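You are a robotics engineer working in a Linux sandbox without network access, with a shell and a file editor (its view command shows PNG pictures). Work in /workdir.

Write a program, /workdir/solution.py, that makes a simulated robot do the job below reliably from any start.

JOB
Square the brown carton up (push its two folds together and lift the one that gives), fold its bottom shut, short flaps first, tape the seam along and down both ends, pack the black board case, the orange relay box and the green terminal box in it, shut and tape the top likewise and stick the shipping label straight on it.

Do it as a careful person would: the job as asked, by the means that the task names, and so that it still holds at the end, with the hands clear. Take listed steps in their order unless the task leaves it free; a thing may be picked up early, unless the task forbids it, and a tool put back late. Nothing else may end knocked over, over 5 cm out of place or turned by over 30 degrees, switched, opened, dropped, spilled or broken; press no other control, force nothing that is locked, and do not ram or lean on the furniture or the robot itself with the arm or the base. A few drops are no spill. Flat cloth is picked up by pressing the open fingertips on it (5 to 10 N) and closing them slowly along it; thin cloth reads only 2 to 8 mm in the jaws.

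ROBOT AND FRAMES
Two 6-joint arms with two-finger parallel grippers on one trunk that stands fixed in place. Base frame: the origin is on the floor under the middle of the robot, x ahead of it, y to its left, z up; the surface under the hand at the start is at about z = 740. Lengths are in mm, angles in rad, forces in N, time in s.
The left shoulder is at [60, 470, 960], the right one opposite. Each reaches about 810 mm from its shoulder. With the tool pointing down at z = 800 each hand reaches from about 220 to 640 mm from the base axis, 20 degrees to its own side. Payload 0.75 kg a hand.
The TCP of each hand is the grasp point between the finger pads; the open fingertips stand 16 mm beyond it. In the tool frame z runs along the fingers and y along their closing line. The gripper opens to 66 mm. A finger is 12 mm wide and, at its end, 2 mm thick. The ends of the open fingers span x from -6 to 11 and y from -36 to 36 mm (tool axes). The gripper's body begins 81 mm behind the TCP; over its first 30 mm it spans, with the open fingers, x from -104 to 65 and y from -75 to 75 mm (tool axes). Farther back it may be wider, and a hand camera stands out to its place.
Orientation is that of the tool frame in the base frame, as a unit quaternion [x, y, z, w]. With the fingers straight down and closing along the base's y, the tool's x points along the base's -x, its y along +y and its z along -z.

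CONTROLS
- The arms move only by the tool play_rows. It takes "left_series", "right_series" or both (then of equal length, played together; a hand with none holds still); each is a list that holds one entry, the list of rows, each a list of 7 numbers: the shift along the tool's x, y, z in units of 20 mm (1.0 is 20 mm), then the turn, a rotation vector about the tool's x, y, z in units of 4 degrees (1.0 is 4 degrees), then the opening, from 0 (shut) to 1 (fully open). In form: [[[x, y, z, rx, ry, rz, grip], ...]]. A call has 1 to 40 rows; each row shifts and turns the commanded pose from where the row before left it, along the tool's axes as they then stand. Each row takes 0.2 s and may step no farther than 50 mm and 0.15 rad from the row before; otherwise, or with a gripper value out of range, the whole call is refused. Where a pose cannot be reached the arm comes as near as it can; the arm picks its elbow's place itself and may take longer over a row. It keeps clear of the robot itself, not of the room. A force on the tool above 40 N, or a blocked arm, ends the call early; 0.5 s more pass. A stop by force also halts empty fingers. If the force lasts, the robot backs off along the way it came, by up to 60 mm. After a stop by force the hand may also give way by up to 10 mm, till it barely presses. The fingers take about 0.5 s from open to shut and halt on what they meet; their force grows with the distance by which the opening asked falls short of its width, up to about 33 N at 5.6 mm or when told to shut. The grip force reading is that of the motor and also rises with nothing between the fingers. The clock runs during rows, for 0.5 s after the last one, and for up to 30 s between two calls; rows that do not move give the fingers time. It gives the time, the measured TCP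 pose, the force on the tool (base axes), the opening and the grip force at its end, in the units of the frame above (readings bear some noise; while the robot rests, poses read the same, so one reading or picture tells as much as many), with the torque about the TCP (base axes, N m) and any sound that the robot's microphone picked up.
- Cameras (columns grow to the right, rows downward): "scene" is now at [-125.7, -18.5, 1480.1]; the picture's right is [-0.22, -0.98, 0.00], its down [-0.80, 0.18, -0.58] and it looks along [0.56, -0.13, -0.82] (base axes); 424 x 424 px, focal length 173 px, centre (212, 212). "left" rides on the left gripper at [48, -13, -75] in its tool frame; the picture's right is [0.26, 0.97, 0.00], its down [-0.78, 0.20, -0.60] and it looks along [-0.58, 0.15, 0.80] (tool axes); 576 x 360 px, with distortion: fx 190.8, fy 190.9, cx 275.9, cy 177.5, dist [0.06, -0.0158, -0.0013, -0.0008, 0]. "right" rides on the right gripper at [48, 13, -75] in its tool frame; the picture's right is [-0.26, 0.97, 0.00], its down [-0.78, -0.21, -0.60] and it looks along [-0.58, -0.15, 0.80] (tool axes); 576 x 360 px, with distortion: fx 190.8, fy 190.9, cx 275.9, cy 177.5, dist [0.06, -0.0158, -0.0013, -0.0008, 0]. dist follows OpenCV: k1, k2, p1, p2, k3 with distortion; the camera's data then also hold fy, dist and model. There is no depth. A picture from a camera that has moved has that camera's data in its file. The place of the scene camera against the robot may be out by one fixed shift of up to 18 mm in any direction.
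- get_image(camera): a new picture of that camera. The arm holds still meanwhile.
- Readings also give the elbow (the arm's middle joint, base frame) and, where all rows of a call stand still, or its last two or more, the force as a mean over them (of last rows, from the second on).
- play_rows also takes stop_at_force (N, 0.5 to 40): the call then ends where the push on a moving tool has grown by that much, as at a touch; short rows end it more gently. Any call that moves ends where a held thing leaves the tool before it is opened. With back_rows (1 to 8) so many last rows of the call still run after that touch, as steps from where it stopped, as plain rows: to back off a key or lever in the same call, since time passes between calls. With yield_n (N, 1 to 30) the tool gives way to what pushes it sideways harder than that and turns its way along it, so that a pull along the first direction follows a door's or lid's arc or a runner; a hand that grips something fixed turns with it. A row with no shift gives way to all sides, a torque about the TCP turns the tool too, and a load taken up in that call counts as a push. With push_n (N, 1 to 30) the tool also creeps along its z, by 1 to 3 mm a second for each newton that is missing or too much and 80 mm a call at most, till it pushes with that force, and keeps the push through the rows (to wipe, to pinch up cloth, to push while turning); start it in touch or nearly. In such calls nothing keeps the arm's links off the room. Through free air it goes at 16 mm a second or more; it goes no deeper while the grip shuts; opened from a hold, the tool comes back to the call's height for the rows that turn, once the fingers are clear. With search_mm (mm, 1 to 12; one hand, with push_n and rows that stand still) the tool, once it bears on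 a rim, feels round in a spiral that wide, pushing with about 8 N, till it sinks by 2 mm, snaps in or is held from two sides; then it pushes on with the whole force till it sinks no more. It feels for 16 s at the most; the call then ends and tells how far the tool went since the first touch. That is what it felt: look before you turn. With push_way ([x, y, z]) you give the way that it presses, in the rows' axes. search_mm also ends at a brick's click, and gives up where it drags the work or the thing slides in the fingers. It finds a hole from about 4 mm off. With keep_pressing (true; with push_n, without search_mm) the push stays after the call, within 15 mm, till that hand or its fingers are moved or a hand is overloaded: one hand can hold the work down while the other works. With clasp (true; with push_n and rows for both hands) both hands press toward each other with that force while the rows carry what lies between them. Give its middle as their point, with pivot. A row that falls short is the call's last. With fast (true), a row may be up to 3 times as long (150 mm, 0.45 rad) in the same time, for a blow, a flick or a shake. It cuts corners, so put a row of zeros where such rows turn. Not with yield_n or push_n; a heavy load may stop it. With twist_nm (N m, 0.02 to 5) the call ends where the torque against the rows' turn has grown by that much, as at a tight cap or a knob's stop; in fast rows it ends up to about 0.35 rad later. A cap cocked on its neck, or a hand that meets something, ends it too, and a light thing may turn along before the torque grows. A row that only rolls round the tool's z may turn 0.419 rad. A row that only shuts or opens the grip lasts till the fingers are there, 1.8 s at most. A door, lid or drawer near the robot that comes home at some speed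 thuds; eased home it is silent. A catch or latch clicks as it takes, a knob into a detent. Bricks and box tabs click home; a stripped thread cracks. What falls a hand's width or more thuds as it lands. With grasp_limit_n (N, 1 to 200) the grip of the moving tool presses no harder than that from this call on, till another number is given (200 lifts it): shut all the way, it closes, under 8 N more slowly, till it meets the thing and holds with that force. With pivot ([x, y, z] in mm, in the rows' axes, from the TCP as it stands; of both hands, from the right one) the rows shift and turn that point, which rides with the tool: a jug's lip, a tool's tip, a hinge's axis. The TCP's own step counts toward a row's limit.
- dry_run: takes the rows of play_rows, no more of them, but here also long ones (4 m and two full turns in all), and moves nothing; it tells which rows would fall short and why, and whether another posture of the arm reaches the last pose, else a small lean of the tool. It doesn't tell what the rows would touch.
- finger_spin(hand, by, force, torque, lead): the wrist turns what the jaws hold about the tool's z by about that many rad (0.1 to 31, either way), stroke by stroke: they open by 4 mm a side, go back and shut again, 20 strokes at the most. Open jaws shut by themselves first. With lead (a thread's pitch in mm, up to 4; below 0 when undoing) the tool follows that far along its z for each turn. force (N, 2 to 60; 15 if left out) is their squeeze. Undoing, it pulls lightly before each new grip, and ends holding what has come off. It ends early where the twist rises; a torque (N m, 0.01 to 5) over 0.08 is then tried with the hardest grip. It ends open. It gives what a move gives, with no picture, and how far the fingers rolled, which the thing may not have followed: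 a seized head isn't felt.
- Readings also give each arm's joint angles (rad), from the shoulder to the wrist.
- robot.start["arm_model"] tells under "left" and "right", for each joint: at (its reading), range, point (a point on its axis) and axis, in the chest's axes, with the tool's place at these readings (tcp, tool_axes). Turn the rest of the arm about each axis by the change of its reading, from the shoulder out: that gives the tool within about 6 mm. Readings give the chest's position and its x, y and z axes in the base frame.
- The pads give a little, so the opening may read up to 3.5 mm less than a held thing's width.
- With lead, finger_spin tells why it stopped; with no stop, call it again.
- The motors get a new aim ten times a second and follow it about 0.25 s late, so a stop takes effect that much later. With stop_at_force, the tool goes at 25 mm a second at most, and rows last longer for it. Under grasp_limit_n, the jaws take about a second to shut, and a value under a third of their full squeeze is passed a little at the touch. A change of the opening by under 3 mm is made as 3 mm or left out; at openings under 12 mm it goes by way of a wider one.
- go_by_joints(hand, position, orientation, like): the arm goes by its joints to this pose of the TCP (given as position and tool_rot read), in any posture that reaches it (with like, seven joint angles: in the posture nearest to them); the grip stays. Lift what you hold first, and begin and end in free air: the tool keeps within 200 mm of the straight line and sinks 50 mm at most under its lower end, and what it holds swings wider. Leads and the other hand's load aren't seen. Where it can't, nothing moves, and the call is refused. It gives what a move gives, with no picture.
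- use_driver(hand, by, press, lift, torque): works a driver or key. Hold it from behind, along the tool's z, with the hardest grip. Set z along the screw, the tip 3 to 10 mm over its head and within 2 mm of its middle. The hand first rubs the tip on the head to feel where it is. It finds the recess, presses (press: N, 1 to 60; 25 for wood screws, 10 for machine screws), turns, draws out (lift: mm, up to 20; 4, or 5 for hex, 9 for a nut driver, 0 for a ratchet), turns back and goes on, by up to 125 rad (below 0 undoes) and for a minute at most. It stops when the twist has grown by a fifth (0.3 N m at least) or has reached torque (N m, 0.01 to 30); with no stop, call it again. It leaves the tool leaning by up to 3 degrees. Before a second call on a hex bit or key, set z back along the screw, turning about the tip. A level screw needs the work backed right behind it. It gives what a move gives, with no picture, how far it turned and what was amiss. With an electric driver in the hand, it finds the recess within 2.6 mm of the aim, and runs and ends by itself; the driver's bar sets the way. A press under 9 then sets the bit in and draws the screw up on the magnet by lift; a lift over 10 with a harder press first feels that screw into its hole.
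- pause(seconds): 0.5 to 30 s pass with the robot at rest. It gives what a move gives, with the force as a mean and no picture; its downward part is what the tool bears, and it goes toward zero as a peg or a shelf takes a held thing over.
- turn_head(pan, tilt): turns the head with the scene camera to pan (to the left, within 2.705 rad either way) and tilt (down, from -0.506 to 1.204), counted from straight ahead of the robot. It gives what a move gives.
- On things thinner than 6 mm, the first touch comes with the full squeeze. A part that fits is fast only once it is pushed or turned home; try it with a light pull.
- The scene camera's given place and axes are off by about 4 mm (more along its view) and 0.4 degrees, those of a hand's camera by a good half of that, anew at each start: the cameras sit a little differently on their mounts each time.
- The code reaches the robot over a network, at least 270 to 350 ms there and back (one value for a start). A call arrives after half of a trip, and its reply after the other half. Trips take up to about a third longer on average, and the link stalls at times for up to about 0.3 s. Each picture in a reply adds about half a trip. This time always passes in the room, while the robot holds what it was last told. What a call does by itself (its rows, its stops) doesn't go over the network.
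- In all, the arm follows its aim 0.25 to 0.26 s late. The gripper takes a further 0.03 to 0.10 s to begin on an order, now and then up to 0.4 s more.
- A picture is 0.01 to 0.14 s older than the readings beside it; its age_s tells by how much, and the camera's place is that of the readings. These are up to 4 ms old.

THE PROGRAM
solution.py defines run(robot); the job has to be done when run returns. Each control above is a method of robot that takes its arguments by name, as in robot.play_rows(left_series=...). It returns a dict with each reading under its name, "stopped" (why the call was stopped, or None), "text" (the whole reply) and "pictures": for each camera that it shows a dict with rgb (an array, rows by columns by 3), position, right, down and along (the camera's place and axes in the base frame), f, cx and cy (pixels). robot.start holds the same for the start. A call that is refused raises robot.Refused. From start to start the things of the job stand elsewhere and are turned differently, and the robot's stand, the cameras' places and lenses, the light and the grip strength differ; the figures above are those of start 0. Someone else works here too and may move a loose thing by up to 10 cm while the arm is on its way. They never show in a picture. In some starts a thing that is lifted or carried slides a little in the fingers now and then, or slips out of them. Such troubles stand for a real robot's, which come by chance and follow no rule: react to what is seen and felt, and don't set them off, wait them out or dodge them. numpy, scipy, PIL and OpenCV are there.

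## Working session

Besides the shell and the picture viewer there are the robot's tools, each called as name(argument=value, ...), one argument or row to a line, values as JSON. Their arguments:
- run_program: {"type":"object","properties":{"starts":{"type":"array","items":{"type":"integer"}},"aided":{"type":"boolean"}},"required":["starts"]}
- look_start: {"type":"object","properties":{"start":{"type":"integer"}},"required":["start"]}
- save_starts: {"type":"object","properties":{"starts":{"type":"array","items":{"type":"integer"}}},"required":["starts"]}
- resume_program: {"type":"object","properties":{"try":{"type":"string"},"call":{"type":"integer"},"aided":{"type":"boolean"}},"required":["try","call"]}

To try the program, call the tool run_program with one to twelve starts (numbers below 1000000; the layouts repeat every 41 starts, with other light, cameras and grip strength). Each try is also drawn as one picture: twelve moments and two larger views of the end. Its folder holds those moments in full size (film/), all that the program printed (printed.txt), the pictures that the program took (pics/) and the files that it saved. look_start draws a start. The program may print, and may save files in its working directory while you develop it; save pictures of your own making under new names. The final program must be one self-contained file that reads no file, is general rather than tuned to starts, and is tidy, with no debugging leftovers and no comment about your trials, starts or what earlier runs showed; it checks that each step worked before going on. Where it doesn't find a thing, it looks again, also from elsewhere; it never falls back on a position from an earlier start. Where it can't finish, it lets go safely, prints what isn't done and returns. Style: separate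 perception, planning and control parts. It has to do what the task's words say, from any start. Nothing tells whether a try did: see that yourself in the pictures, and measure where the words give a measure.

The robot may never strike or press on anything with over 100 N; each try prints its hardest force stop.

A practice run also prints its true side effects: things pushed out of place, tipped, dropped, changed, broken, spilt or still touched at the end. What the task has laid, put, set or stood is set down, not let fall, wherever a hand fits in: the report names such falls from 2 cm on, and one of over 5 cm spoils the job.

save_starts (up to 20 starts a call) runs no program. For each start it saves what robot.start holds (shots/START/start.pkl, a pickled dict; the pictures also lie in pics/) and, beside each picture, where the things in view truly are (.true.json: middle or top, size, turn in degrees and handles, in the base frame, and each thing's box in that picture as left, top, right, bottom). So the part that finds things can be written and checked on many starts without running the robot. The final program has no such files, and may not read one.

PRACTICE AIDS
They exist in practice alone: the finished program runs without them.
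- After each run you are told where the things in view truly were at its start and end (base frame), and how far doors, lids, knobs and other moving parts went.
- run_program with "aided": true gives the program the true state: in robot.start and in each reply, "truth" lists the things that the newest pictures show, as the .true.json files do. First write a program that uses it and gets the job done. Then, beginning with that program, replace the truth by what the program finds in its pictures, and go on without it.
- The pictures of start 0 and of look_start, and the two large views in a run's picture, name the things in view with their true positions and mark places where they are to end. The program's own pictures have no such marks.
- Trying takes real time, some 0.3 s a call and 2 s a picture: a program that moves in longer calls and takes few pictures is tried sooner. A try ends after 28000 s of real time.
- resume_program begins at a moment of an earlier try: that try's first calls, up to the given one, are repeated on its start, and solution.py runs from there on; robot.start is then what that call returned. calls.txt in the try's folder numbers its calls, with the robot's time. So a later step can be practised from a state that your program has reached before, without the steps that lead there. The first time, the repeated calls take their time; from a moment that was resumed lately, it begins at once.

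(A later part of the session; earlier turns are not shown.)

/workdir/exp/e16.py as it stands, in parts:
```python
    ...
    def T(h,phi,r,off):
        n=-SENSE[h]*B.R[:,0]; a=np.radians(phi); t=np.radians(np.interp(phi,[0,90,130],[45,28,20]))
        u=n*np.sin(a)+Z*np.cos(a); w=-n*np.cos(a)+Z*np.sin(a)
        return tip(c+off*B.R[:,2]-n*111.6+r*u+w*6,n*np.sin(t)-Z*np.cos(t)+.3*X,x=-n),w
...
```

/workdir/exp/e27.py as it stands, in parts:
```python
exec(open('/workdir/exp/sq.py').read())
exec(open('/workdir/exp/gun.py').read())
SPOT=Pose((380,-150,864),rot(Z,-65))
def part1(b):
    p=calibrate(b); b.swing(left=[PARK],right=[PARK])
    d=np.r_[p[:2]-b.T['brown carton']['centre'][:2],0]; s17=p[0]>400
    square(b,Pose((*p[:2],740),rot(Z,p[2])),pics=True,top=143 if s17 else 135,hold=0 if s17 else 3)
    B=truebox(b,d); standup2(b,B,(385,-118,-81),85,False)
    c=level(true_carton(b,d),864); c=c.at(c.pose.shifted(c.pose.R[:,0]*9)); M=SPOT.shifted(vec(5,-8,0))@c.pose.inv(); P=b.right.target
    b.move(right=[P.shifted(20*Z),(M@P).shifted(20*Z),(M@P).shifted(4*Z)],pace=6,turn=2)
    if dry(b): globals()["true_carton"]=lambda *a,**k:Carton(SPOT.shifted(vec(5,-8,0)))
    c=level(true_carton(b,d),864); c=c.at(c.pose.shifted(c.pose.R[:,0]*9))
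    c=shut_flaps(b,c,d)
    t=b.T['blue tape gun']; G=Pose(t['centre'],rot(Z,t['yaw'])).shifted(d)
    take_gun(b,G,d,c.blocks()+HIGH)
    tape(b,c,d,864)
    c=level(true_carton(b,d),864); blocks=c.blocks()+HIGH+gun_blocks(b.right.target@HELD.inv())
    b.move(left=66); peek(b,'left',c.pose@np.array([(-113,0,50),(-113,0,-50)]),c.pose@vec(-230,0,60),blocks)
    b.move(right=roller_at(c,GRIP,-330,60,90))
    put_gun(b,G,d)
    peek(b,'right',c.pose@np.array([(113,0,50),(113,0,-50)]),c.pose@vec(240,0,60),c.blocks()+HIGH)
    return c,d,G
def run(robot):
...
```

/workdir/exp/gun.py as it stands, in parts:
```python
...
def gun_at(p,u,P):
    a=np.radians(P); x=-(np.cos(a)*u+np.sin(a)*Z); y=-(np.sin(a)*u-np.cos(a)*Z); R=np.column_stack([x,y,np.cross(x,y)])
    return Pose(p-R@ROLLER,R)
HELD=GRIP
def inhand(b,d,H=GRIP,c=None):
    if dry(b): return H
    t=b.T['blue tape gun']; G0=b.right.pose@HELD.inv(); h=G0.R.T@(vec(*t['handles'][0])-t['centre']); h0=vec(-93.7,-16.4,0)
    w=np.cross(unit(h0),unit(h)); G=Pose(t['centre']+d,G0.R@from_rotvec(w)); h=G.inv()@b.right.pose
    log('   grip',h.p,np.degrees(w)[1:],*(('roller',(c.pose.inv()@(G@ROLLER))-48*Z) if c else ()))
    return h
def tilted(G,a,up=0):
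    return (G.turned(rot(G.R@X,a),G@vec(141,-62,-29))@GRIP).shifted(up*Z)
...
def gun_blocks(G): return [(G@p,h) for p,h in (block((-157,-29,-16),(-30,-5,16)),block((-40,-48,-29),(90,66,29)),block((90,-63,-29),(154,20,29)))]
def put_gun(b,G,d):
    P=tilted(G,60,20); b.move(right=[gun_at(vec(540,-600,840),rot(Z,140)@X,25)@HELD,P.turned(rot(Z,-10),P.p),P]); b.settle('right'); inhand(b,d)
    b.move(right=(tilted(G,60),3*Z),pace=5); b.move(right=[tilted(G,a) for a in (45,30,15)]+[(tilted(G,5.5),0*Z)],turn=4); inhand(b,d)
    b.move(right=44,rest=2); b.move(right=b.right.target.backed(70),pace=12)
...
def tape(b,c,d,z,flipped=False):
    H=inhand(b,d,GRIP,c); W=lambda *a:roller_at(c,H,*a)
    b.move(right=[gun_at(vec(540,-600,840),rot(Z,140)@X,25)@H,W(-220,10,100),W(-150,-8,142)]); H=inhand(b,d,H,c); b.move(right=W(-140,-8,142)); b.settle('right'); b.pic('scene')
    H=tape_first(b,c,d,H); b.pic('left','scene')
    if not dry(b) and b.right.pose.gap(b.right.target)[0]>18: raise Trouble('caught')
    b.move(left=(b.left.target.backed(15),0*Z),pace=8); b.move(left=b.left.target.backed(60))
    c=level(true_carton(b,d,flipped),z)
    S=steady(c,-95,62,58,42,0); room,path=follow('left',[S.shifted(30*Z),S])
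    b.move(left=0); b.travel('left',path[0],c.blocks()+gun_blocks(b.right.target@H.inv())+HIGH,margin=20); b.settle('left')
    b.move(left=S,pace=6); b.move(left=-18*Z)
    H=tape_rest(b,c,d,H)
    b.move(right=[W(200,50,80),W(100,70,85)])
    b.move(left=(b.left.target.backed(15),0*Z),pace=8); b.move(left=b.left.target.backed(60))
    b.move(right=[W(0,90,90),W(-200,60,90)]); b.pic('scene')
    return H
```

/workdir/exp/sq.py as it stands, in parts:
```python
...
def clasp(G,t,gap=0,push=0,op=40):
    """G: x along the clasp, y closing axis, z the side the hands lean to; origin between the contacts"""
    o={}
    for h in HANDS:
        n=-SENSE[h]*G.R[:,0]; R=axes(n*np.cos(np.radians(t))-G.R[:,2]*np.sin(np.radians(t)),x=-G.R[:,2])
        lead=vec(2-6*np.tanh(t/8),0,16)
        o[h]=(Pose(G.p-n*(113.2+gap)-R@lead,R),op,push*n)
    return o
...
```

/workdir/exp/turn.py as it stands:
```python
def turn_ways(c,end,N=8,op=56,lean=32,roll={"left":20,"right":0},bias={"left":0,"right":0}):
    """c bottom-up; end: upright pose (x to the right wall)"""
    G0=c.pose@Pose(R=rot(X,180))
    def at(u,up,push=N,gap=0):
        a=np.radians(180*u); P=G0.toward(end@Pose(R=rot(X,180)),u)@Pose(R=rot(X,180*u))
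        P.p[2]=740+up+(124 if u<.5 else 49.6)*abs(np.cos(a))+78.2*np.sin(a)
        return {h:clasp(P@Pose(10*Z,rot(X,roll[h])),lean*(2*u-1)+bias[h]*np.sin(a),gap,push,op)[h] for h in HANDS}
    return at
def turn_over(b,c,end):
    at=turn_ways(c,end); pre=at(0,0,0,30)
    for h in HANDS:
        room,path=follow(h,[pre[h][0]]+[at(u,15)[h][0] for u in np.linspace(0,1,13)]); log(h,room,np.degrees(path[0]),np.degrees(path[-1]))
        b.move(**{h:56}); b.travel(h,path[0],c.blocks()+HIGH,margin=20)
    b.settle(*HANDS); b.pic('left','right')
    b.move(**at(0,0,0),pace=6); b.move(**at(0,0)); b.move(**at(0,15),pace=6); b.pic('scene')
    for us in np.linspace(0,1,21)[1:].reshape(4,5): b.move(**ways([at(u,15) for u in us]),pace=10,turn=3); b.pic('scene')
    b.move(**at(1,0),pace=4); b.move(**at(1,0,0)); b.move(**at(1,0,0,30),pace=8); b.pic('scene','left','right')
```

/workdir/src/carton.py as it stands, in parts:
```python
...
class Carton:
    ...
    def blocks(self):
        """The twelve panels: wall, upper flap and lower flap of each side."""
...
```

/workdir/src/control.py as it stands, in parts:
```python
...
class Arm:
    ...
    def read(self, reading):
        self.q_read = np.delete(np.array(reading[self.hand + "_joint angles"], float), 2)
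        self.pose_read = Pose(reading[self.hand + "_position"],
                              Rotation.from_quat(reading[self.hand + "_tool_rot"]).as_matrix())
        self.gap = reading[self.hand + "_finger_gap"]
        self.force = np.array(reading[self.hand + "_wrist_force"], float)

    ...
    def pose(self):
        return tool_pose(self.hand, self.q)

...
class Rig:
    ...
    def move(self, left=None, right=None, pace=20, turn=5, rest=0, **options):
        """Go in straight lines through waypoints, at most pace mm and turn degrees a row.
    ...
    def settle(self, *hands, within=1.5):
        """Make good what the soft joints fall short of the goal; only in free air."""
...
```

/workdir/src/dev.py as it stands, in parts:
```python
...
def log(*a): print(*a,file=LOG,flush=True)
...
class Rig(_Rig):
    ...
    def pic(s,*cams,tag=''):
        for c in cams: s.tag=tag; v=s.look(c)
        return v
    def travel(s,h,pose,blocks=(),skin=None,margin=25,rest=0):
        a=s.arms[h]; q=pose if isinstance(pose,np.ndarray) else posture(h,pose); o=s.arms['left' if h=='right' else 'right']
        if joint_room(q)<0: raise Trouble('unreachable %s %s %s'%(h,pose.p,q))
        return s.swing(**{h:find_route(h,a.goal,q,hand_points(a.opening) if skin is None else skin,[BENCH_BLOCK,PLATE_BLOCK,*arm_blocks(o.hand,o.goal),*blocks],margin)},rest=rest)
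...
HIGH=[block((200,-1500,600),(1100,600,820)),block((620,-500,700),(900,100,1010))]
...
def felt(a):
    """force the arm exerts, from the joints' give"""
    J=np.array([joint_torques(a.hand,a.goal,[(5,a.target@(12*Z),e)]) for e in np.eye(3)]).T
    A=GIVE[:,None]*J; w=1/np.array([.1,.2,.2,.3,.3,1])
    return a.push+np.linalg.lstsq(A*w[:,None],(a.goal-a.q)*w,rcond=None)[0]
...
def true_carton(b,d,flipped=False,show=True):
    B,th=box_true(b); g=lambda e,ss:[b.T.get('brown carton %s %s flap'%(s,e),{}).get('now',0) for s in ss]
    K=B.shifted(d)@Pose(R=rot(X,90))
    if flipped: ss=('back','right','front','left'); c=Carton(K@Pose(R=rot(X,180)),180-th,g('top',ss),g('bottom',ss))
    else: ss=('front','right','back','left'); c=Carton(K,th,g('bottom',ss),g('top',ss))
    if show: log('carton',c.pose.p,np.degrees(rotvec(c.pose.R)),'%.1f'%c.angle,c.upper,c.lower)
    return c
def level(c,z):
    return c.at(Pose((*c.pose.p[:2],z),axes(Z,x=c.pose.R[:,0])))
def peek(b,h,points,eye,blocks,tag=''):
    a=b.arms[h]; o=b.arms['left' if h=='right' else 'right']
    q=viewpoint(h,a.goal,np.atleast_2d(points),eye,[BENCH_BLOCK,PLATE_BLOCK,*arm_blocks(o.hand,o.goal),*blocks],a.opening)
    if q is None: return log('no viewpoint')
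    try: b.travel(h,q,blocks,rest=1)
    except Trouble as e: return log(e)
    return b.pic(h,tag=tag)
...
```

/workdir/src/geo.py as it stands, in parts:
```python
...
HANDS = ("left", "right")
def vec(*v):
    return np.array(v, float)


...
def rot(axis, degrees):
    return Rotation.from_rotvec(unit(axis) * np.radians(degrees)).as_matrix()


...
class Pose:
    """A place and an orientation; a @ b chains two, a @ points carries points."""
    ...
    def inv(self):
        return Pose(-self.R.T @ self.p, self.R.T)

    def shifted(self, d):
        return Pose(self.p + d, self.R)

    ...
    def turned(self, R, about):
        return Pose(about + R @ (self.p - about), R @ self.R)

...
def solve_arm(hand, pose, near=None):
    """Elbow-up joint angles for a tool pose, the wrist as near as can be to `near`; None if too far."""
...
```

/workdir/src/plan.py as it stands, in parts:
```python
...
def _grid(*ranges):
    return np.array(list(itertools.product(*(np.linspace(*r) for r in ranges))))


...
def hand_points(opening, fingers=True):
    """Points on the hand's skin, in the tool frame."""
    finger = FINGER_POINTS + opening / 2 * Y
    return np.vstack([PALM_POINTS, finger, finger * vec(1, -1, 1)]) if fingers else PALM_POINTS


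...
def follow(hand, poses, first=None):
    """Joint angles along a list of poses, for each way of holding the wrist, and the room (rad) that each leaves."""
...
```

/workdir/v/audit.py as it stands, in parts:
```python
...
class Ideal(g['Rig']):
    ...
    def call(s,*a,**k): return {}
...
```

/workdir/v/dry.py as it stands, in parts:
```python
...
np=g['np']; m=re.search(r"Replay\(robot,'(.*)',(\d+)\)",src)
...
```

```bash
cd /workdir && python3 - <<'E'
s=open('exp/gun.py').read()
s=s.replace("    b.move(right=[W(0,90,90),W(-200,60,90)]); b.pic('scene')\n    return H","    return H")
s=s.replace("def put_gun(b,G,d):\n    P=tilted(G,60,20); b.move(right=[gun_at(vec(540,-600,840),rot(Z,140)@X,25)@HELD,P.turned(rot(Z,-10),P.p),P]);",
"""def gun_skin(H): return np.vstack([hand_points(22)]+[H.inv()@(p@(h*_grid((-1,1,3),(-1,1,3),(-1,1,2)))) for p,h in gun_blocks(Pose())])
def put_gun(b,G,d,H,blocks):
    P=tilted(G,60,20); q=solve_arm('right',P.shifted(60*Z),vec(0,0,0,-2.5,-1.5,-1)); b.travel('right',q,blocks,gun_skin(H),margin=25); b.move(right=(P,GW));""")
open('exp/gun.py','w').write(s)
s=open('exp/e27.py').read()
s=s.replace("    tape(b,c,d,864)","    H=tape(b,c,d,864)")
i=s.index("    c=level(true_carton(b,d),864); blocks="); j=s.index("    return c,d,G")
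s=s[:i]+"""    b.pic('scene'); c=level(true_carton(b,d),864); blocks=c.blocks()+HIGH
    put_gun(b,G,d,H,blocks)
    b.move(left=66); peek(b,'left',c.pose@np.array([(-113,0,50),(-113,0,-50)]),c.pose@vec(-230,0,60),blocks)
    peek(b,'right',c.pose@np.array([(113,0,50),(113,0,-50)]),c.pose@vec(240,0,60),blocks)
"""+s[j:s.index("def run")]
open('exp/p1.py','w').write(s)
E
cat > exp/e28.py <<'E'
exec(open('/workdir/exp/p1.py').read())
exec(open('/workdir/exp/turn.py').read())
def run(robot):
    b=Rig(robot); c,d,G=part1(b)
    c=level(true_carton(b,d),864)
    turn_over(b,c,Pose((385,-150,790),rot(Z,-65)))
    true_carton(b,d,True)
E
./mk exp/e28.py 044_start17 127 && timeout 250 python3 v/dry.py
```

```text
22:10:58
carton [ 377.2 -156.   864. ] [ -0.    0.  -67.6] 88.2 [90.1 89.8 90.1 89.8] [-0.3 -0.   2.   0. ]
carton [ 377.2 -156.   864. ] [ -0.    0.  -67.6] 88.2 [90.1 89.8 90.1 89.8] [-0.3 -0.   2.   0. ]
left 0.23983966159463924 [ 64.9  27.9 116.   19.5 -25.  143.6] [ 65.8  37.  107.8  25.5 -26.6 -39.9]
right 0.2247982296269977 [ 1.1 36.1 97.1 52.9 82.  43.2] [   6.3   42.3   93.9   55.    78.8 -138. ]
carton [ 377.2 -156.   864. ] [ 149.6 -100.1   -0. ] 91.8 [ 2.  -0.  -0.3  0. ] [90.1 89.8 90.1 89.8]

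carton [ 377.2 -156.   864. ] [ 149.6 -100.1   -0. ] 91.8 [ 2.  -0.  -0.3  0. ] [90.1 89.8 90.1 89.8
```

resume_program(
  try="044_start17",
  call=127,
  aided=true,
)

```text
start 17: the program ran to its end; ended at 417 s after 43 calls; force stops 0; side effects: none; picture: runs/045_start17/film.png
truly, at the start (base frame, mm): brown carton middle [425.0, -135.0, 742.0], turned -90.0 degrees; black board case middle [479.0, 236.0, 753.0], turned 173.0 degrees; brown carton inside top [383.0, -135.0, 818.0], turned -90.0 degrees; orange relay box middle [367.0, 69.0, 757.0], turned 174.0 degrees; green terminal box middle [341.0, 196.0, 755.0], turned 75.0 degrees; shipping label middle [535.0, 110.0, 815.0], turned -90.0 degrees; brown carton back bottom flap middle [339.0, -285.0, 751.0], turned to 0.0 degrees (shut 90.0, open 0.0); brown carton front bottom flap middle [339.0, -135.0, 742.0], turned to 0.0 degrees (shut 90.0, open 0.0); brown carton back wall middle [425.0, -285.0, 751.0], turned to 178.0 degrees (shut 90.0, open 0.0); brown carton left bottom flap middle [343.0, -100.0, 748.0], turned to 0.0 degrees (shut 90.0, open 0.0); brown carton left wall middle [425.0, -100.0, 748.0], turned to 2.0 degrees (shut 90.0, open 0.0); brown carton back top flap middle [511.0, -285.0, 751.0], turned to 0.0 degrees (shut 90.0, open 0.0); brown carton front top flap middle [511.0, -135.0, 742.0], turned to 0.0 degrees (shut 90.0, open 0.0); brown carton left top flap middle [507.0, -100.0, 748.0], turned to 0.0 degrees (shut 90.0, open 0.0); label feeder middle [561.0, 110.0, 777.0], turned -90.0 degrees; blue tape gun middle [449.0, -533.0, 769.0], turned 5.0 degrees
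truly, at the end (base frame, mm): brown carton middle [323.0, -182.0, 864.0], turned -64.0 degrees; black board case middle [479.0, 236.0, 753.0], turned 173.0 degrees; brown carton inside top [392.0, -149.0, 906.0], turned -64.0 degrees; orange relay box middle [371.0, 69.0, 757.0], turned 174.0 degrees; green terminal box middle [341.0, 196.0, 755.0], turned 75.0 degrees; shipping label middle [535.0, 110.0, 815.0], turned -90.0 degrees; brown carton right top flap middle [441.0, -250.0, 782.0], turned to 1.4 degrees (shut 90.0, open 0.0); brown carton left top flap middle [345.0, -51.0, 782.0], turned to 1.4 degrees (shut 90.0, open 0.0); brown carton right wall middle [442.0, -251.0, 864.0], turned to 88.2 degrees (shut 90.0, open 0.0); brown carton left wall middle [344.0, -50.0, 864.0], turned to 88.2 degrees (shut 90.0, open 0.0); brown carton right bottom flap middle [426.0, -217.0, 908.0], turned to 89.7 degrees (shut 90.0, open 0.0); brown carton left bottom flap middle [360.0, -85.0, 908.0], turned to 89.7 degrees (shut 90.0, open 0.0); brown carton front top flap middle [322.0, -183.0, 778.0], turned to -1.1 degrees (shut 90.0, open 0.0); brown carton back top flap middle [462.0, -119.0, 778.0], turned to 1.2 degrees (shut 90.0, open 0.0); brown carton back wall middle [463.0, -119.0, 864.0], turned to 91.8 degrees (shut 90.0, open 0.0); brown carton front bottom flap middle [357.0, -166.0, 912.0], turned to 90.0 degrees (shut 90.0, open 0.0)
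truly, parts that move: brown carton back bottom flap turns from 90 (shut) to 0 (open) degrees: 0 at the start, 0 to 90.3 on the way, 89.9 at the end; brown carton front bottom flap turns from 90 (shut) to 0 (open) degrees: 0 at the start, -1.9 to 90.3 on the way, 90 at the end; brown carton back wall turns from 90 (shut) to 0 (open) degrees: 178 at the start, 91.8 to 178 on the way, 91.8 at the end; brown carton left bottom flap turns from 90 (shut) to 0 (open) degrees: 0 at the start, 0 to 99.9 on the way, 89.7 at the end; brown carton left wall turns from 90 (shut) to 0 (open) degrees: 2 at the start, 2 to 88.3 on the way, 88.2 at the end; brown carton back top flap turns from 90 (shut) to 0 (open) degrees: 0 at the start, -2.2 to 7 on the way, 1.2 at the end; brown carton front top flap turns from 90 (shut) to 0 (open) degrees: 0 at the start, -7.2 to 1.8 on the way, -1.1 at the end; brown carton left top flap turns from 90 (shut) to 0 (open) degrees: 0 at the start, 0 to 2.2 on the way, 1.4 at the end
```

```bash
cd /workdir && ./lg 128 | tail -50; python3 v/show.py last 4 .7 -13:
```

```text
#128 pic scene 
carton [ 377.2 -156. 864. ] [ -0. 0. -67.6] 88.2 [90.1 89.8 90.1 89.8] [-0.3 -0. 2. 0. ]
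#129 R(399 -590 864) e(1 1 -5)1 F(-6 6 -2) g21.8 
#130 R(396 -592 862) e(-2 -1 -7)0 F(-5 5 -1) g21.8 
#131 R(396 -592 806) e(-2 -0 -3)1 F(-6 6 0) g21.8 
#132 R(398 -592 806) e(0 -0 -3)0 F(2 -1 -12) g21.8 
#133 R(398 -591 810) e(-0 1 1)0 F(8 -7 -12) g21.8 
#134 R(398 -593 810) e(1 -1 1)0 F(-7 6 -0) g21.8 
 grip [-54.4 -18.5 -6.8] [-12.9 -0.6]
#135 R(397 -592 788) e(-0 -1 -1)0 F(-6 5 1) g21.8 
#136 R(395 -554 764) e(1 -0 -0)1 F(3 -2 -7) g21.8 
 grip [-57.6 -17.9 -7.5] [ 0.8 -0.2]
#137 R(395 -554 764) e(1 0 0)1 F(6 -2 -7) g43.9 
#138 R(396 -561 834) e(1 -0 0)1 F(2 0 -6) g43.9 
#139 L(420 26 974) e(-1 1 5)1 F(0 -2 -3) 
#140 L(312 -1 887) e(1 -2 1)0 F(2 -0 4) 
#141 pic left 
#142 R(432 -309 885) e(2 1 3)2 F(-8 -2 1) g43.9 
#143 pic right 
carton [ 377.2 -156. 864. ] [ -0. 0. -67.6] 88.2 [90.1 89.8 90.1 89.8] [-0.3 -0. 2. 0. ]
left 0.23983966159463924 [ 64.9 27.9 116. 19.5 -25. 143.6] [ 65.8 37. 107.8 25.5 -26.6 -39.9]
#144 L(312 0 885) e(0 -0 -2)0 F(-0 2 2) g55.8 
#145 L(315 -8 854) e(0 -0 -2)1 F(0 -1 4) g55.8 
right 0.2247982296269977 [ 1.1 36.1 97.1 52.9 82. 43.2] [ 6.3 42.3 93.9 55. 78.8 -138. ]
#146 R(432 -309 885) e(2 1 2)2 F(-9 -1 1) g55.8 
#147 R(439 -305 858) e(1 -0 2)1 F(-4 1 3) g55.8 
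#148 L(316 -8 858) e(0 -1 2)0 F(3 -7 -7) g55.8 R(438 -305 855) e(-0 -0 -0)0 F(-1 -1 3) g55.8 
#149 L(315 -7 854) e(-0 0 -2)0 F(1 -2 3) g55.8 
#150 L(315 -7 856) e(0 0 0)0 F(1 -4 -8) g55.8 
#151 pic left 
#152 pic right 
#153 L(329 -33 856) e(2 2 -0)0 F(-4 10 3) g55.8 R(430 -279 857) e(2 -2 1)1 F(12 -1 -7) g55.8 |carton (307 -187 864) y-67 t90 
#154 L(328 -34 855) e(1 1 -1)1 F(-7 15 5) g55.8 R(429 -279 857) e(2 -2 1)1 F(10 -8 -5) g55.8 
#155 L(328 -34 871) e(2 1 -0)0 F(-2 6 -7) g55.8 R(427 -279 870) e(-0 -2 -0)0 F(6 -7 -7) g55.8 
#156 pic scene 
#157 L(334 -34 894) e(-3 -3 5)1 F(-4 7 6) g55.1 R(442 -274 894) e(3 -2 5)1 F(-3 -10 8) g55.4 BT=5 |carton (316 -187 864) y-65 t90 
#158 pic scene 
#159 L(335 -35 846) e(-5 -6 13)2 F(-12 17 18) g55.1 R(448 -270 839) e(3 -4 6)1 F(-3 -9 11) g55.1 BT=1 RT=2 |carton (329 -183 864) y-65 t90 
#160 pic scene 
#161 L(331 -33 858) e(-5 -3 5)1 F(1 -1 -6) g55.8 R(446 -267 855) e(3 -1 2)1 F(12 -6 -6) g55.8 |carton (315 -184 862) y-66 t80 
#162 pic scene 
#163 L(329 -34 820) e(0 0 1)0 F(-5 12 5) g55.8 R(440 -265 824) e(1 2 4)0 F(11 -7 -2) g55.8 |carton (320 -183 864) y-64 t90 
#164 pic scene 
#165 L(330 -35 808) e(1 -1 3)0 F(-6 12 5) g55.8 R(442 -265 807) e(2 2 2)0 F(-2 -7 4) g55.8 LT=2 RT=5 |carton (323 -182 864) y-64 t90 
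#166 L(329 -35 805) e(0 -1 1)0 F(-3 6 5) g55.8 R(441 -266 805) e(2 1 1)1 F(-0 0 2) g55.8 RT=2 
#167 L(316 -9 806) e(-1 -2 2)0 F(4 -9 -9) g55.8 R(452 -294 806) e(-0 0 1)1 F(-8 0 3) g55.8 
#168 pic scene 
#169 pic left 
#170 pic right 
carton [ 391.4 -147.6 864. ] [152.7 -95.3 -0. ] 91.8 [ 1.2 1.4 -1.1 1.4] [89.9 89.7 90. 89.7]
last 31
```

View /workdir/v/a.png

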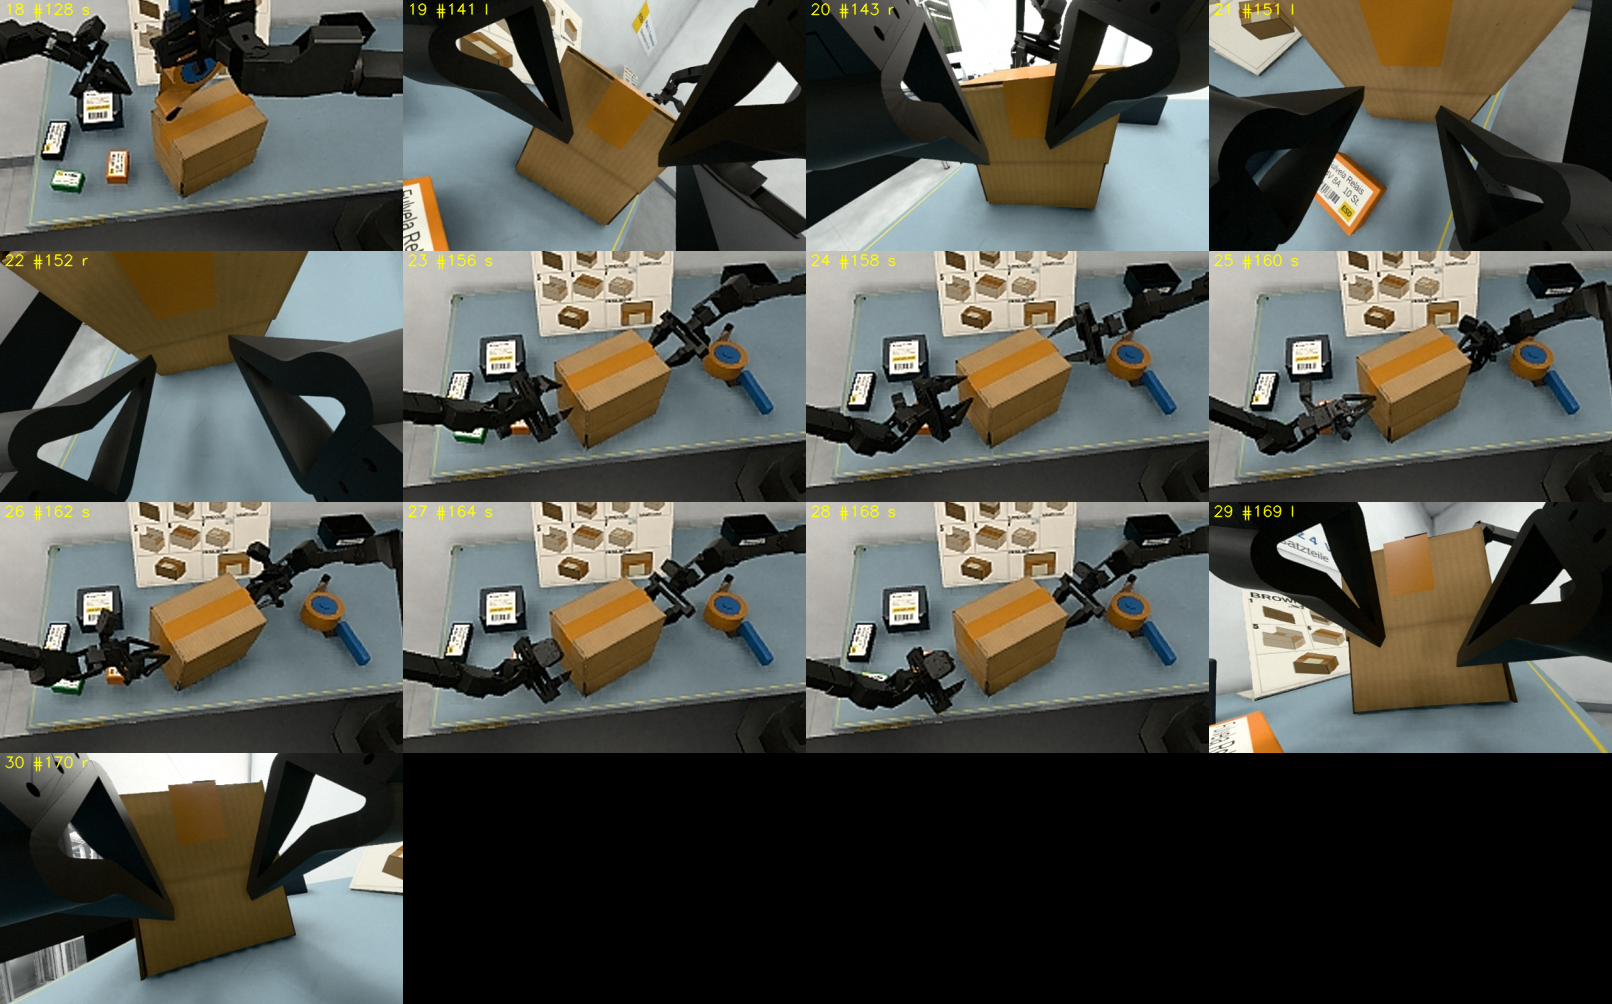

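```bash
cd /workdir && grep -l "standup(b" exp/e*.py; for r in 021 022 023 024; do echo == $r; ./lg 21 $r | cut -c1-150 | head -24; done 2>/dev/null | head -70
```

```text
exp/e13.py
== 021
22:17:26
runs/021_start17
#21 R(426 -383 1018) e(-1 -1 -3)0 F(2 1 -5) Lw=85.0 
#22 L(446 123 897) e(197 224 2)111 F(1 -2 3) Lw=85.0 
#23 L(250 -102 893) e(0 -1 -2)1 F(0 -2 3) Lw=82.4 |carton (421 -171 742) y-89 t0 
#24 L(249 -102 892) e(0 -1 -3)1 F(-1 1 4) g29.9 Lw=82.4 
#25 L(251 -101 895) e(2 1 0)1 F(2 -8 -9) g29.9 Lw=82.4 
#26 L(249 -102 897) e(-0 -0 2)0 F(1 -7 -7) g29.9 Lw=82.4 
#27 L(249 -101 893) e(-0 0 -2)0 F(-1 1 4) g29.9 Lw=82.4 
#28 pic left 
#29 L(305 -118 893) e(-0 -0 -2)0 F(-4 9 4) g29.9 Lw=81.3 |carton (423 -171 742) y-90 t0 
#30 L(308 -118 896) e(2 -1 1)0 F(-0 -1 -7) g29.9 Lw=81.1 |carton (424 -171 742) y-91 t0 
#31 L(307 -117 896) e(1 1 1)0 F(4 -12 -8) g29.9 Lw=81.1 |carton (424 -170 742) y-91 t0 
#32 L(306 -117 896) e(-0 0 1)0 F(-2 8 4) g29.9 Lw=81.1 
#33 L(305 -118 893) e(-1 0 -2)0 F(-2 9 5) g2.4 Lw=81.1 |carton (423 -170 742) y-91 t0 
#34 L(306 -117 917) e(-0 1 -4)1 F(4 -9 -9) g2.4 Lw=80.8 |carton (408 -167 755) y-90 t6 
                    ~~~~~~~~^^^^^^^^^^^^^^^^^^^^
  File "<string>", line 63, in standup2
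  File "solution.py", line 342, in move
    raise Trouble("the %s arm cannot reach %s" % (hand, pose.p.round()))
<run_path>.Trouble: the left arm cannot reach [ 361. -103. 1032.]
== 022
22:17:26
runs/022_start17
#21 L(424 175 903) e(0 -2 1)1 F(10 -4 -4) R(426 -303 959) e(-0 -1 -1)1 F(3 1 -5) g29.9 Lw=85.0 
#22 R(278 -228 914) e(7 8 20)7 F(3 3 6) g29.9 Lw=85.0 right hand out of reach, approached as far as the arm can: row 23 (row 23: the arm would meet th
#23 pic right 
#24 R(303 -223 897) e(0 -3 2)0 F(-4 -3 -9) g29.9 Lw=83.5 |carton (427 -173 742) y-87 t0 
#25 R(303 -219 892) e(-0 1 -2)0 F(-0 -1 8) g29.9 Lw=83.5 
#26 R(303 -220 896) e(-0 -1 1)0 F(-0 -0 -13) g29.9 Lw=83.5 
#27 R(303 -220 895) e(-0 -1 1)0 F(1 -0 -6) g2.4 Lw=83.5 |carton (425 -174 743) y-87 t0 
#28 R(303 -222 919) e(-0 -2 -1)1 F(2 1 -14) g2.4 Lw=83.5 |carton (412 -177 757) y-87 t6 
#29 R(375 -204 1048) e(-0 -3 2)1 F(-7 -2 -2) g2.4 Lw=83.5 |carton (331 -157 858) y-89 t52 
#30 pic scene 
#31 R(458 -186 1004) e(-0 -2 4)2 F(-8 -1 -2) g2.4 Lw=83.5 |carton (301 -138 889) y-91 t92 
#32 pic scene 
#33 R(453 -184 990) e(2 0 9)1 F(9 3 1) g2.4 Lw=83.5 |carton (302 -136 868) y-91 t90 
#34 R(453 -184 990) e(1 0 9)1 F(-1 -1 -1) g30.6 Lw=83.3 |carton (302 -133 864) y-91 t90 
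#35 R(450 -185 1035) e(-1 -1 5)1 F(3 2 -5) g30.6 Lw=83.3 
#36 pic scene 
box [ 376.4 -140.4 864. ] [ 0.9 90. -0.9] 83.3
#37 L(381 12 972) e(2 -0 -0)1 F(-4 6 1) Lw=83.3 
#38 R(374 -295 975) e(1 -2 3)1 F(1 -1 4) g30.6 Lw=83.3 
#39 L(381 11 972) e(2 -2 0)1 F(-3 4 1) R(374 -294 975) e(1 -1 3)1 F(-1 -0 2) Lw=83.3 
#40 L(378 11 971) e(-1 -1 -0)0 F(-5 4 0) R(373 -293 972) e(-1 -0 -0)0 F(-6 0 -1) Lw=83.3 
#41 L(381 13 973) e(1 1 1)0 F(1 -1 3) Lw=83.3 
== 023
22:17:26
runs/023_start17
#21 L(424 175 903) e(0 -2 1)1 F(10 -4 -4) R(426 -303 959) e(-0 -1 -1)1 F(3 1 -5) g29.9 Lw=85.0 
#22 R(278 -228 914) e(7 8 20)7 F(3 3 6) g29.9 Lw=85.0 right hand out of reach, approached as far as the arm can: row 23 (row 23: the arm would meet th
#23 pic right 
#24 R(303 -223 897) e(0 -3 2)0 F(-4 -3 -9) g29.9 Lw=83.5 |carton (427 -173 742) y-87 t0 
#25 R(303 -219 892) e(-0 1 -2)0 F(-0 -1 8) g29.9 Lw=83.5 
#26 R(303 -220 896) e(-0 -1 1)0 F(-0 -0 -13) g29.9 Lw=83.5 
#27 R(303 -220 895) e(-0 -1 1)0 F(1 -0 -6) g2.4 Lw=83.5 |carton (425 -174 743) y-87 t0 
#28 R(303 -222 919) e(-0 -2 -1)1 F(2 1 -14) g2.4 Lw=83.5 |carton (412 -177 757) y-87 t6 
#29 R(375 -204 1048) e(-0 -3 2)1 F(-7 -2 -2) g2.4 Lw=83.5 |carton (331 -157 858) y-89 t52 
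#30 pic scene 
#31 R(458 -186 1004) e(-0 -2 4)2 F(-8 -1 -2) g2.4 Lw=83.5 |carton (301 -138 889) y-91 t92 
#32 pic scene 
#33 R(453 -184 990) e(2 0 9)1 F(9 3 1) g2.4 Lw=83.5 |carton (302 -136 868) y-91 t90 
box [ 376.5 -143.1 867.6] [ 2.7 90. 0.9] 83.5
#34 L(471 -43 756) e(56 -44 -228)74 F(15 -16 0) Lw=22.2 |carton (457 -164 745) y-96 t2 left hand out of reach, approached as far as the arm can: row 6
#35 L(473 -41 759) e(2 2 4)1 F(1 -0 -6) Lw=19.8 |carton (458 -162 749) y-97 t2 
#36 L(473 -43 759) e(2 0 3)1 F(1 0 2) Lw=19.8 |carton (459 -162 750) y-97 t2 
#37 L(472 -42 759) e(2 1 3)1 F(-12 14 4) Lw=18.6 
#38 L(472 -42 757) e(2 0 1)0 F(-13 14 7) Lw=18.6 |carton (459 -162 749) y-97 t3 
#39 L(465 -39 761) e(52 -14 -230)68 F(-15 16 4) Lw=16.1 |carton (454 -160 752) y-95 t4 stopped in row 5 (left hand): the force on the tool passed its 
```

```bash
cd /workdir && cat > exp/e29.py <<'E'
exec(open('/workdir/exp/p1.py').read())
exec(open('/workdir/exp/turn.py').read())
def run(robot):
    b=Rig(robot); c,d,G=part1(b)
    c=level(true_carton(b,d),864); end=Pose((385,-150,790),rot(Z,-65))
    at=turn_ways(c,end); pre=at(0,0,0,30)
    for h in HANDS:
        room,path=follow(h,[pre[h][0]]+[at(u,15)[h][0] for u in np.linspace(0,1,13)])
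        b.move(**{h:56}); b.travel(h,path[0],c.blocks()+HIGH,margin=20)
    b.settle(*HANDS); b.pic('left','right')
    def st(t): b.call('pause',seconds=.5); log(t,b.T['brown carton']['centre'],b.T['brown carton']['foot_top_z'],[(b.arms[h].force,felt(b.arms[h])) for h in HANDS])
    for N in (8,14,22):
        b.move(**at(0,0,0),pace=6); b.move(**at(0,0,N)); st('pushed'); b.pic('left','right'); b.move(**at(0,10,N),pace=3); st('10'); b.move(**at(0,25,N),pace=3); st('25'); b.pic('scene'); b.move(**at(0,0,N),pace=4); b.move(**at(0,0,0,10))
        c=level(true_carton(b,d),864); at=turn_ways(c,end)
E
./mk exp/e29.py 045_start17 152 && timeout 250 python3 v/dry.py | tail -2
```

```text
22:17:44

carton [ 377.2 -156.   864. ] [ -0.    0.  -67.6] 88.2 [90.1 89.8 90.1 89.8] [-0.3 -0.   2.   0. ]
```

resume_program(
  try="045_start17",
  call=152,
  aided=true,
)

```text
start 17: the program ran to its end; ended at 441 s after 36 calls; force stops 0; side effects: none; picture: runs/046_start17/film.png
truly, at the start (base frame, mm): brown carton middle [425.0, -135.0, 742.0], turned -90.0 degrees; black board case middle [479.0, 236.0, 753.0], turned 173.0 degrees; brown carton inside top [383.0, -135.0, 818.0], turned -90.0 degrees; orange relay box middle [367.0, 69.0, 757.0], turned 174.0 degrees; green terminal box middle [341.0, 196.0, 755.0], turned 75.0 degrees; shipping label middle [535.0, 110.0, 815.0], turned -90.0 degrees; brown carton back bottom flap middle [339.0, -285.0, 751.0], turned to 0.0 degrees (shut 90.0, open 0.0); brown carton front bottom flap middle [339.0, -135.0, 742.0], turned to 0.0 degrees (shut 90.0, open 0.0); brown carton back wall middle [425.0, -285.0, 751.0], turned to 178.0 degrees (shut 90.0, open 0.0); brown carton left bottom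 flap middle [343.0, -100.0, 748.0], turned to 0.0 degrees (shut 90.0, open 0.0); brown carton left wall middle [425.0, -100.0, 748.0], turned to 2.0 degrees (shut 90.0, open 0.0); brown carton back top flap middle [511.0, -285.0, 751.0], turned to 0.0 degrees (shut 90.0, open 0.0); brown carton front top flap middle [511.0, -135.0, 742.0], turned to 0.0 degrees (shut 90.0, open 0.0); brown carton left top flap middle [507.0, -100.0, 748.0], turned to 0.0 degrees (shut 90.0, open 0.0); label feeder middle [561.0, 110.0, 777.0], turned -90.0 degrees; blue tape gun middle [449.0, -533.0, 769.0], turned 5.0 degrees
truly, at the end (base frame, mm): brown carton middle [307.0, -187.0, 864.0], turned -62.0 degrees; black board case middle [479.0, 236.0, 753.0], turned 173.0 degrees; brown carton inside top [375.0, -151.0, 906.0], turned -62.0 degrees; orange relay box middle [367.0, 69.0, 757.0], turned 174.0 degrees; shipping label middle [535.0, 110.0, 815.0], turned -90.0 degrees; brown carton left wall middle [324.0, -54.0, 864.0], turned to 88.2 degrees (shut 90.0, open 0.0); brown carton right wall middle [429.0, -252.0, 864.0], turned to 88.2 degrees (shut 90.0, open 0.0); brown carton left bottom flap middle [341.0, -88.0, 908.0], turned to 89.7 degrees (shut 90.0, open 0.0); brown carton left top flap middle [324.0, -54.0, 782.0], turned to 0.0 degrees (shut 90.0, open 0.0); brown carton right top flap middle [429.0, -252.0, 782.0], turned to -0.0 degrees (shut 90.0, open 0.0); brown carton right bottom flap middle [412.0, -218.0, 908.0], turned to 89.7 degrees (shut 90.0, open 0.0); brown carton front bottom flap middle [341.0, -169.0, 912.0], turned to 89.9 degrees (shut 90.0, open 0.0); brown carton back bottom flap middle [411.0, -137.0, 912.0], turned to 89.8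 degrees (shut 90.0, open 0.0); brown carton back wall middle [445.0, -119.0, 864.0], turned to 91.8 degrees (shut 90.0, open 0.0); brown carton front top flap middle [307.0, -187.0, 778.0], turned to -0.3 degrees (shut 90.0, open 0.0); blue tape gun middle [449.0, -534.0, 769.0], turned 6.0 degrees
truly, parts that move: brown carton back bottom flap turns from 90 (shut) to 0 (open) degrees: 0 at the start, 0 to 90.1 on the way, 89.8 at the end; brown carton front bottom flap turns from 90 (shut) to 0 (open) degrees: 0 at the start, 0 to 90.1 on the way, 89.9 at the end; brown carton back wall turns from 90 (shut) to 0 (open) degrees: 178 at the start, 91.8 to 178 on the way, 91.8 at the end; brown carton left bottom flap turns from 90 (shut) to 0 (open) degrees: 0 at the start, 0 to 89.8 on the way, 89.7 at the end; brown carton left wall turns from 90 (shut) to 0 (open) degrees: 2 at the start, 2 to 88.3 on the way, 88.2 at the end; brown carton back top flap turns from 90 (shut) to 0 (open) degrees: 0 at the start, 0 to 2 on the way, 1.4 at the end; brown carton front top flap turns from 90 (shut) to 0 (open) degrees: 0 at the start, -0.3 to 0 on the way, -0.3 at the end; brown carton left top flap turns from 90 (shut) to 0 (open) degrees: 0 at the start, 0 to 0 on the way, 0 at the end
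```

```bash
cd /workdir && ./lg 153 | grep -v pic | tail -60; python3 v/show.py last 3 .8 -9:
```

```text
22:20:18
runs/046_start17
#153 L(329 -33 855) e(2 2 -0)0 F(-5 9 3) g55.8 R(429 -278 857) e(2 -1 1)0 F(10 -0 -6) g55.8 |carton (307 -187 864) y-67 t90 
#154 L(328 -34 855) e(1 1 -1)1 F(-6 14 4) g55.8 R(428 -279 857) e(1 -1 1)1 F(4 -9 -4) g55.8 
#155 
pushed [307.0, -188.0, 864.0] [816.0, 912.0] [(array([-5.8, 11. , 5.4]), array([ 0.5, -3.7, 0.9])), (array([ 3.9, -7.3, -4.9]), array([-2.2, 9.1, -3.3]))]
#158 L(328 -35 865) e(1 -0 -0)0 F(-2 6 -8) g55.8 R(427 -280 865) e(0 -3 -0)0 F(6 -7 -6) g55.8 
#159 
10 [307.0, -188.0, 864.0] [816.0, 912.0] [(array([-1.1, 4.9, -8. ]), array([ 1. , -4.6, 0.4])), (array([ 5. , -7.9, -6.1]), array([-1.4, 9.5, -1.4]))]
#160 L(328 -35 882) e(1 0 1)0 F(-2 6 -8) g55.8 R(428 -280 881) e(1 -3 0)1 F(5 -8 -7) g55.8 
#161 |carton (307 -189 864) y-67 t90 
25 [307.0, -189.0, 864.0] [816.0, 912.0] [(array([-2.7, 5.9, -7.6]), array([ 1.9, -6.4, -0.8])), (array([ 3.6, -7.6, -6.5]), array([-1.1, 9.7, -2.2]))]
#163 L(329 -35 857) e(3 0 2)0 F(-3 7 4) g55.8 R(429 -280 856) e(1 -3 0)1 F(3 -10 4) g55.8 
#164 L(323 -28 858) e(-0 -2 2)1 F(4 -9 -6) g55.8 R(432 -286 857) e(1 1 1)1 F(-8 -0 3) g55.8 |carton (307 -187 864) y-66 t90 
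carton [ 376.3 -154.8 864. ] [ -0. 0. -65.7] 88.2 [90. 89.7 90. 89.7] [-0.3 -0. 1.4 0. ]
#165 L(323 -35 855) e(1 1 -0)0 F(-3 9 4) g55.8 R(432 -276 856) e(2 -2 0)0 F(-8 -2 3) g55.8 |carton (308 -189 864) y-65 t90 
#166 L(323 -35 855) e(1 1 -1)0 F(-8 19 2) g55.8 R(432 -275 856) e(2 -1 0)1 F(-2 -12 2) g55.8 
#167 
pushed [308.0, -189.0, 864.0] [816.0, 912.0] [(array([-7.9, 18.8, 1.7]), array([ 5.2, -12.4, 0.3])), (array([ -1.2, -12.4, 1.4]), array([-7.5, 12.3, 1.1]))]
#170 L(324 -36 867) e(2 0 1)0 F(-3 7 -8) g55.8 R(433 -276 867) e(3 -1 2)1 F(9 -12 -6) g55.8 
#171 
10 [309.0, -190.0, 864.0] [816.0, 912.0] [(array([-4.7, 6.8, -8.6]), array([ 3.6, -9.7, 0.6])), (array([ 9.8, -12.3, -5.6]), array([-7.6, 12.3, -0.7]))]
#172 L(324 -35 881) e(2 0 0)0 F(-4 9 -7) g55.8 R(433 -276 882) e(3 -1 1)1 F(8 -12 -6) g55.8 
#173 
25 [309.0, -190.0, 864.0] [816.0, 912.0] [(array([-4.3, 8.2, -7.1]), array([ 3.3, -9. , 1.1])), (array([ 7. , -11.8, -5.6]), array([-7.4, 12.4, -0.1]))]
#175 L(324 -36 859) e(2 -0 3)0 F(-6 12 4) g55.8 R(433 -277 856) e(3 -3 0)1 F(6 -14 3) g55.8 
#176 L(319 -29 859) e(1 -2 4)1 F(4 -9 -7) g55.8 R(435 -283 856) e(1 1 1)1 F(-9 1 3) g55.8 |carton (308 -187 864) y-64 t90 
carton [ 376.4 -152.6 864. ] [ -0. 0. -63.9] 88.2 [90. 89.7 89.9 89.7] [-0.3 -0. 1.4 0. ]
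#177 L(318 -35 856) e(0 0 1)0 F(-3 10 3) g55.8 R(436 -272 856) e(2 -2 0)1 F(-9 -2 3) g55.8 |carton (308 -189 864) y-63 t90 
#178 L(319 -36 857) e(1 -0 1)0 F(-11 23 1) g55.8 R(436 -272 856) e(2 -1 -0)1 F(5 -19 2) g55.8 
#179 
pushed [309.0, -190.0, 864.0] [816.0, 912.0] [(array([-11. , 24.5, 2.2]), array([ 7.6, -16.8, 1.3])), (array([ 5. , -19.8, 2.5]), array([-11. , 19.5, 1.2]))]
#182 L(319 -35 865) e(1 -0 -0)0 F(-8 16 -8) g55.8 R(437 -271 867) e(3 -1 1)1 F(13 -18 -5) g55.8 
#183 
10 [309.0, -190.0, 864.0] [816.0, 912.0] [(array([-7.1, 15.6, -7.4]), array([ 7.1, -15.8, 1.6])), (array([ 13.9, -18.8, -5.2]), array([-11.3, 18.9, -0.9]))]
#184 L(319 -35 881) e(1 -0 0)0 F(-8 16 -8) g55.8 R(437 -271 882) e(3 -1 2)1 F(13 -18 -5) g55.8 
#185 
25 [309.0, -190.0, 864.0] [816.0, 912.0] [(array([-8.6, 15.6, -7.8]), array([ 6.1, -13.9, 1.4])), (array([ 13.6, -18.6, -5.6]), array([-11.5, 18.8, -1. ]))]
#187 L(320 -36 860) e(2 -1 4)0 F(-10 19 5) g55.8 R(437 -272 855) e(3 -2 -0)1 F(9 -21 4) g55.8 |carton (309 -191 864) y-63 t90 
#188 L(315 -28 859) e(1 -2 3)1 F(4 -10 -6) g55.8 R(440 -279 856) e(1 0 0)1 F(-6 0 1) g55.8 |carton (307 -187 864) y-62 t90 
carton [ 374.2 -150.1 864. ] [ -0. 0. -61.9] 88.2 [89.9 89.7 89.8 89.7] [-0.3 -0. 1.4 0. ]
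last 32
```

View /workdir/v/a.png

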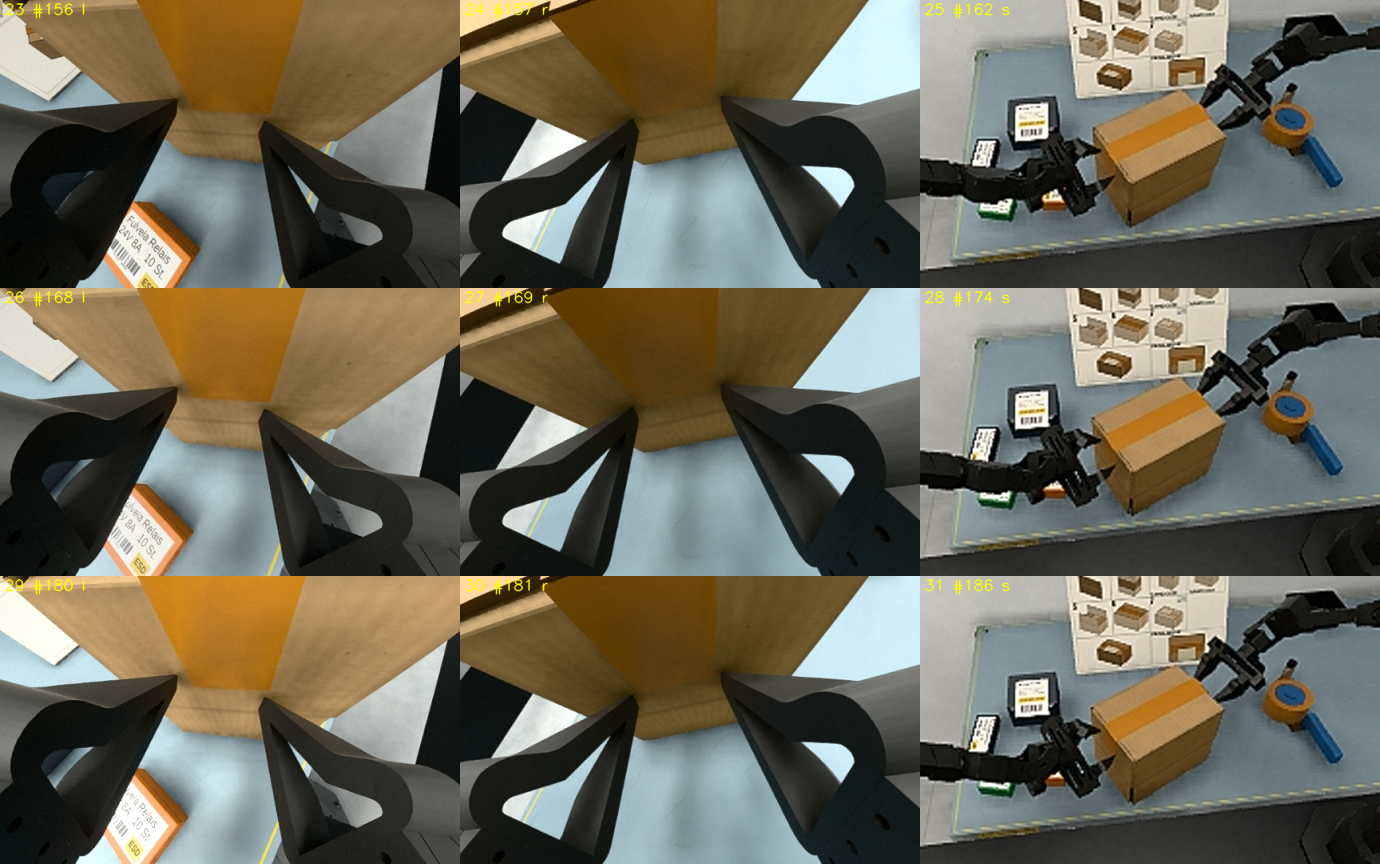

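```bash
cd /workdir && python3 - <<'E'
s=open('exp/e29.py').read()
i=s.index("    for N in (8,14,22)")
s=s[:i]+"""    def at(y,z,up,N,gap,op,t):
        P=c.pose@Pose((0,y,z+up),rot(X,180)); return clasp(P,-t,gap,N,op)
    for y,z,op,t in ((0,-30,66,35),(-50,0,20,32),(0,10,66,10),(-50,10,0,0)):
        log('TRY',y,z,op,t); N=12
        b.move(**at(y,z,0,0,15,op,t)); b.move(**at(y,z,0,0,0,op,t),pace=6); b.move(**at(y,z,0,N,0,op,t)); b.move(**at(y,z,15,N,0,op,t),pace=3); st('15'); b.pic('scene'); b.move(**at(y,z,0,N,0,op,t),pace=4); b.move(**at(y,z,0,0,15,op,t))
        c=level(true_carton(b,d),864)
"""
open('exp/e29.py','w').write(s)
E
./mk exp/e29.py 045_start17 152 && timeout 250 python3 v/dry.py | tail -2
```

```text
22:21:28

TRY 0 -30 66 35Traceback (most recent call last):
  File "/workdir/v/dry.py", line 21, in <module>
    try: g['_run'](R)
         ~~~~~~~~~^^^
  File "solution.py", line 939, in run
    b.move(**at(y,z,0,0,15,op,t)); b.move(**at(y,z,0,0,0,op,t),pace=6); b.move(**at(y,z,0,N,0,op,t)); b.move(**at(y,z,15,N,0,op,t),pace=3); st('15'); b.pic('scene'); b.move(**at(y,z,0,N,0,op,t),pace=4); b.move(**at(y,z,0,0,15,op,t))
    ~~~~~~^^^^^^^^^^^^^^^^^^^^^^^
  File "solution.py", line 355, in move
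    raise Trouble("the %s arm cannot reach %s" % (hand, pose.p.round()))
Trouble: the left arm cannot reach [322. -21. 837.]
```

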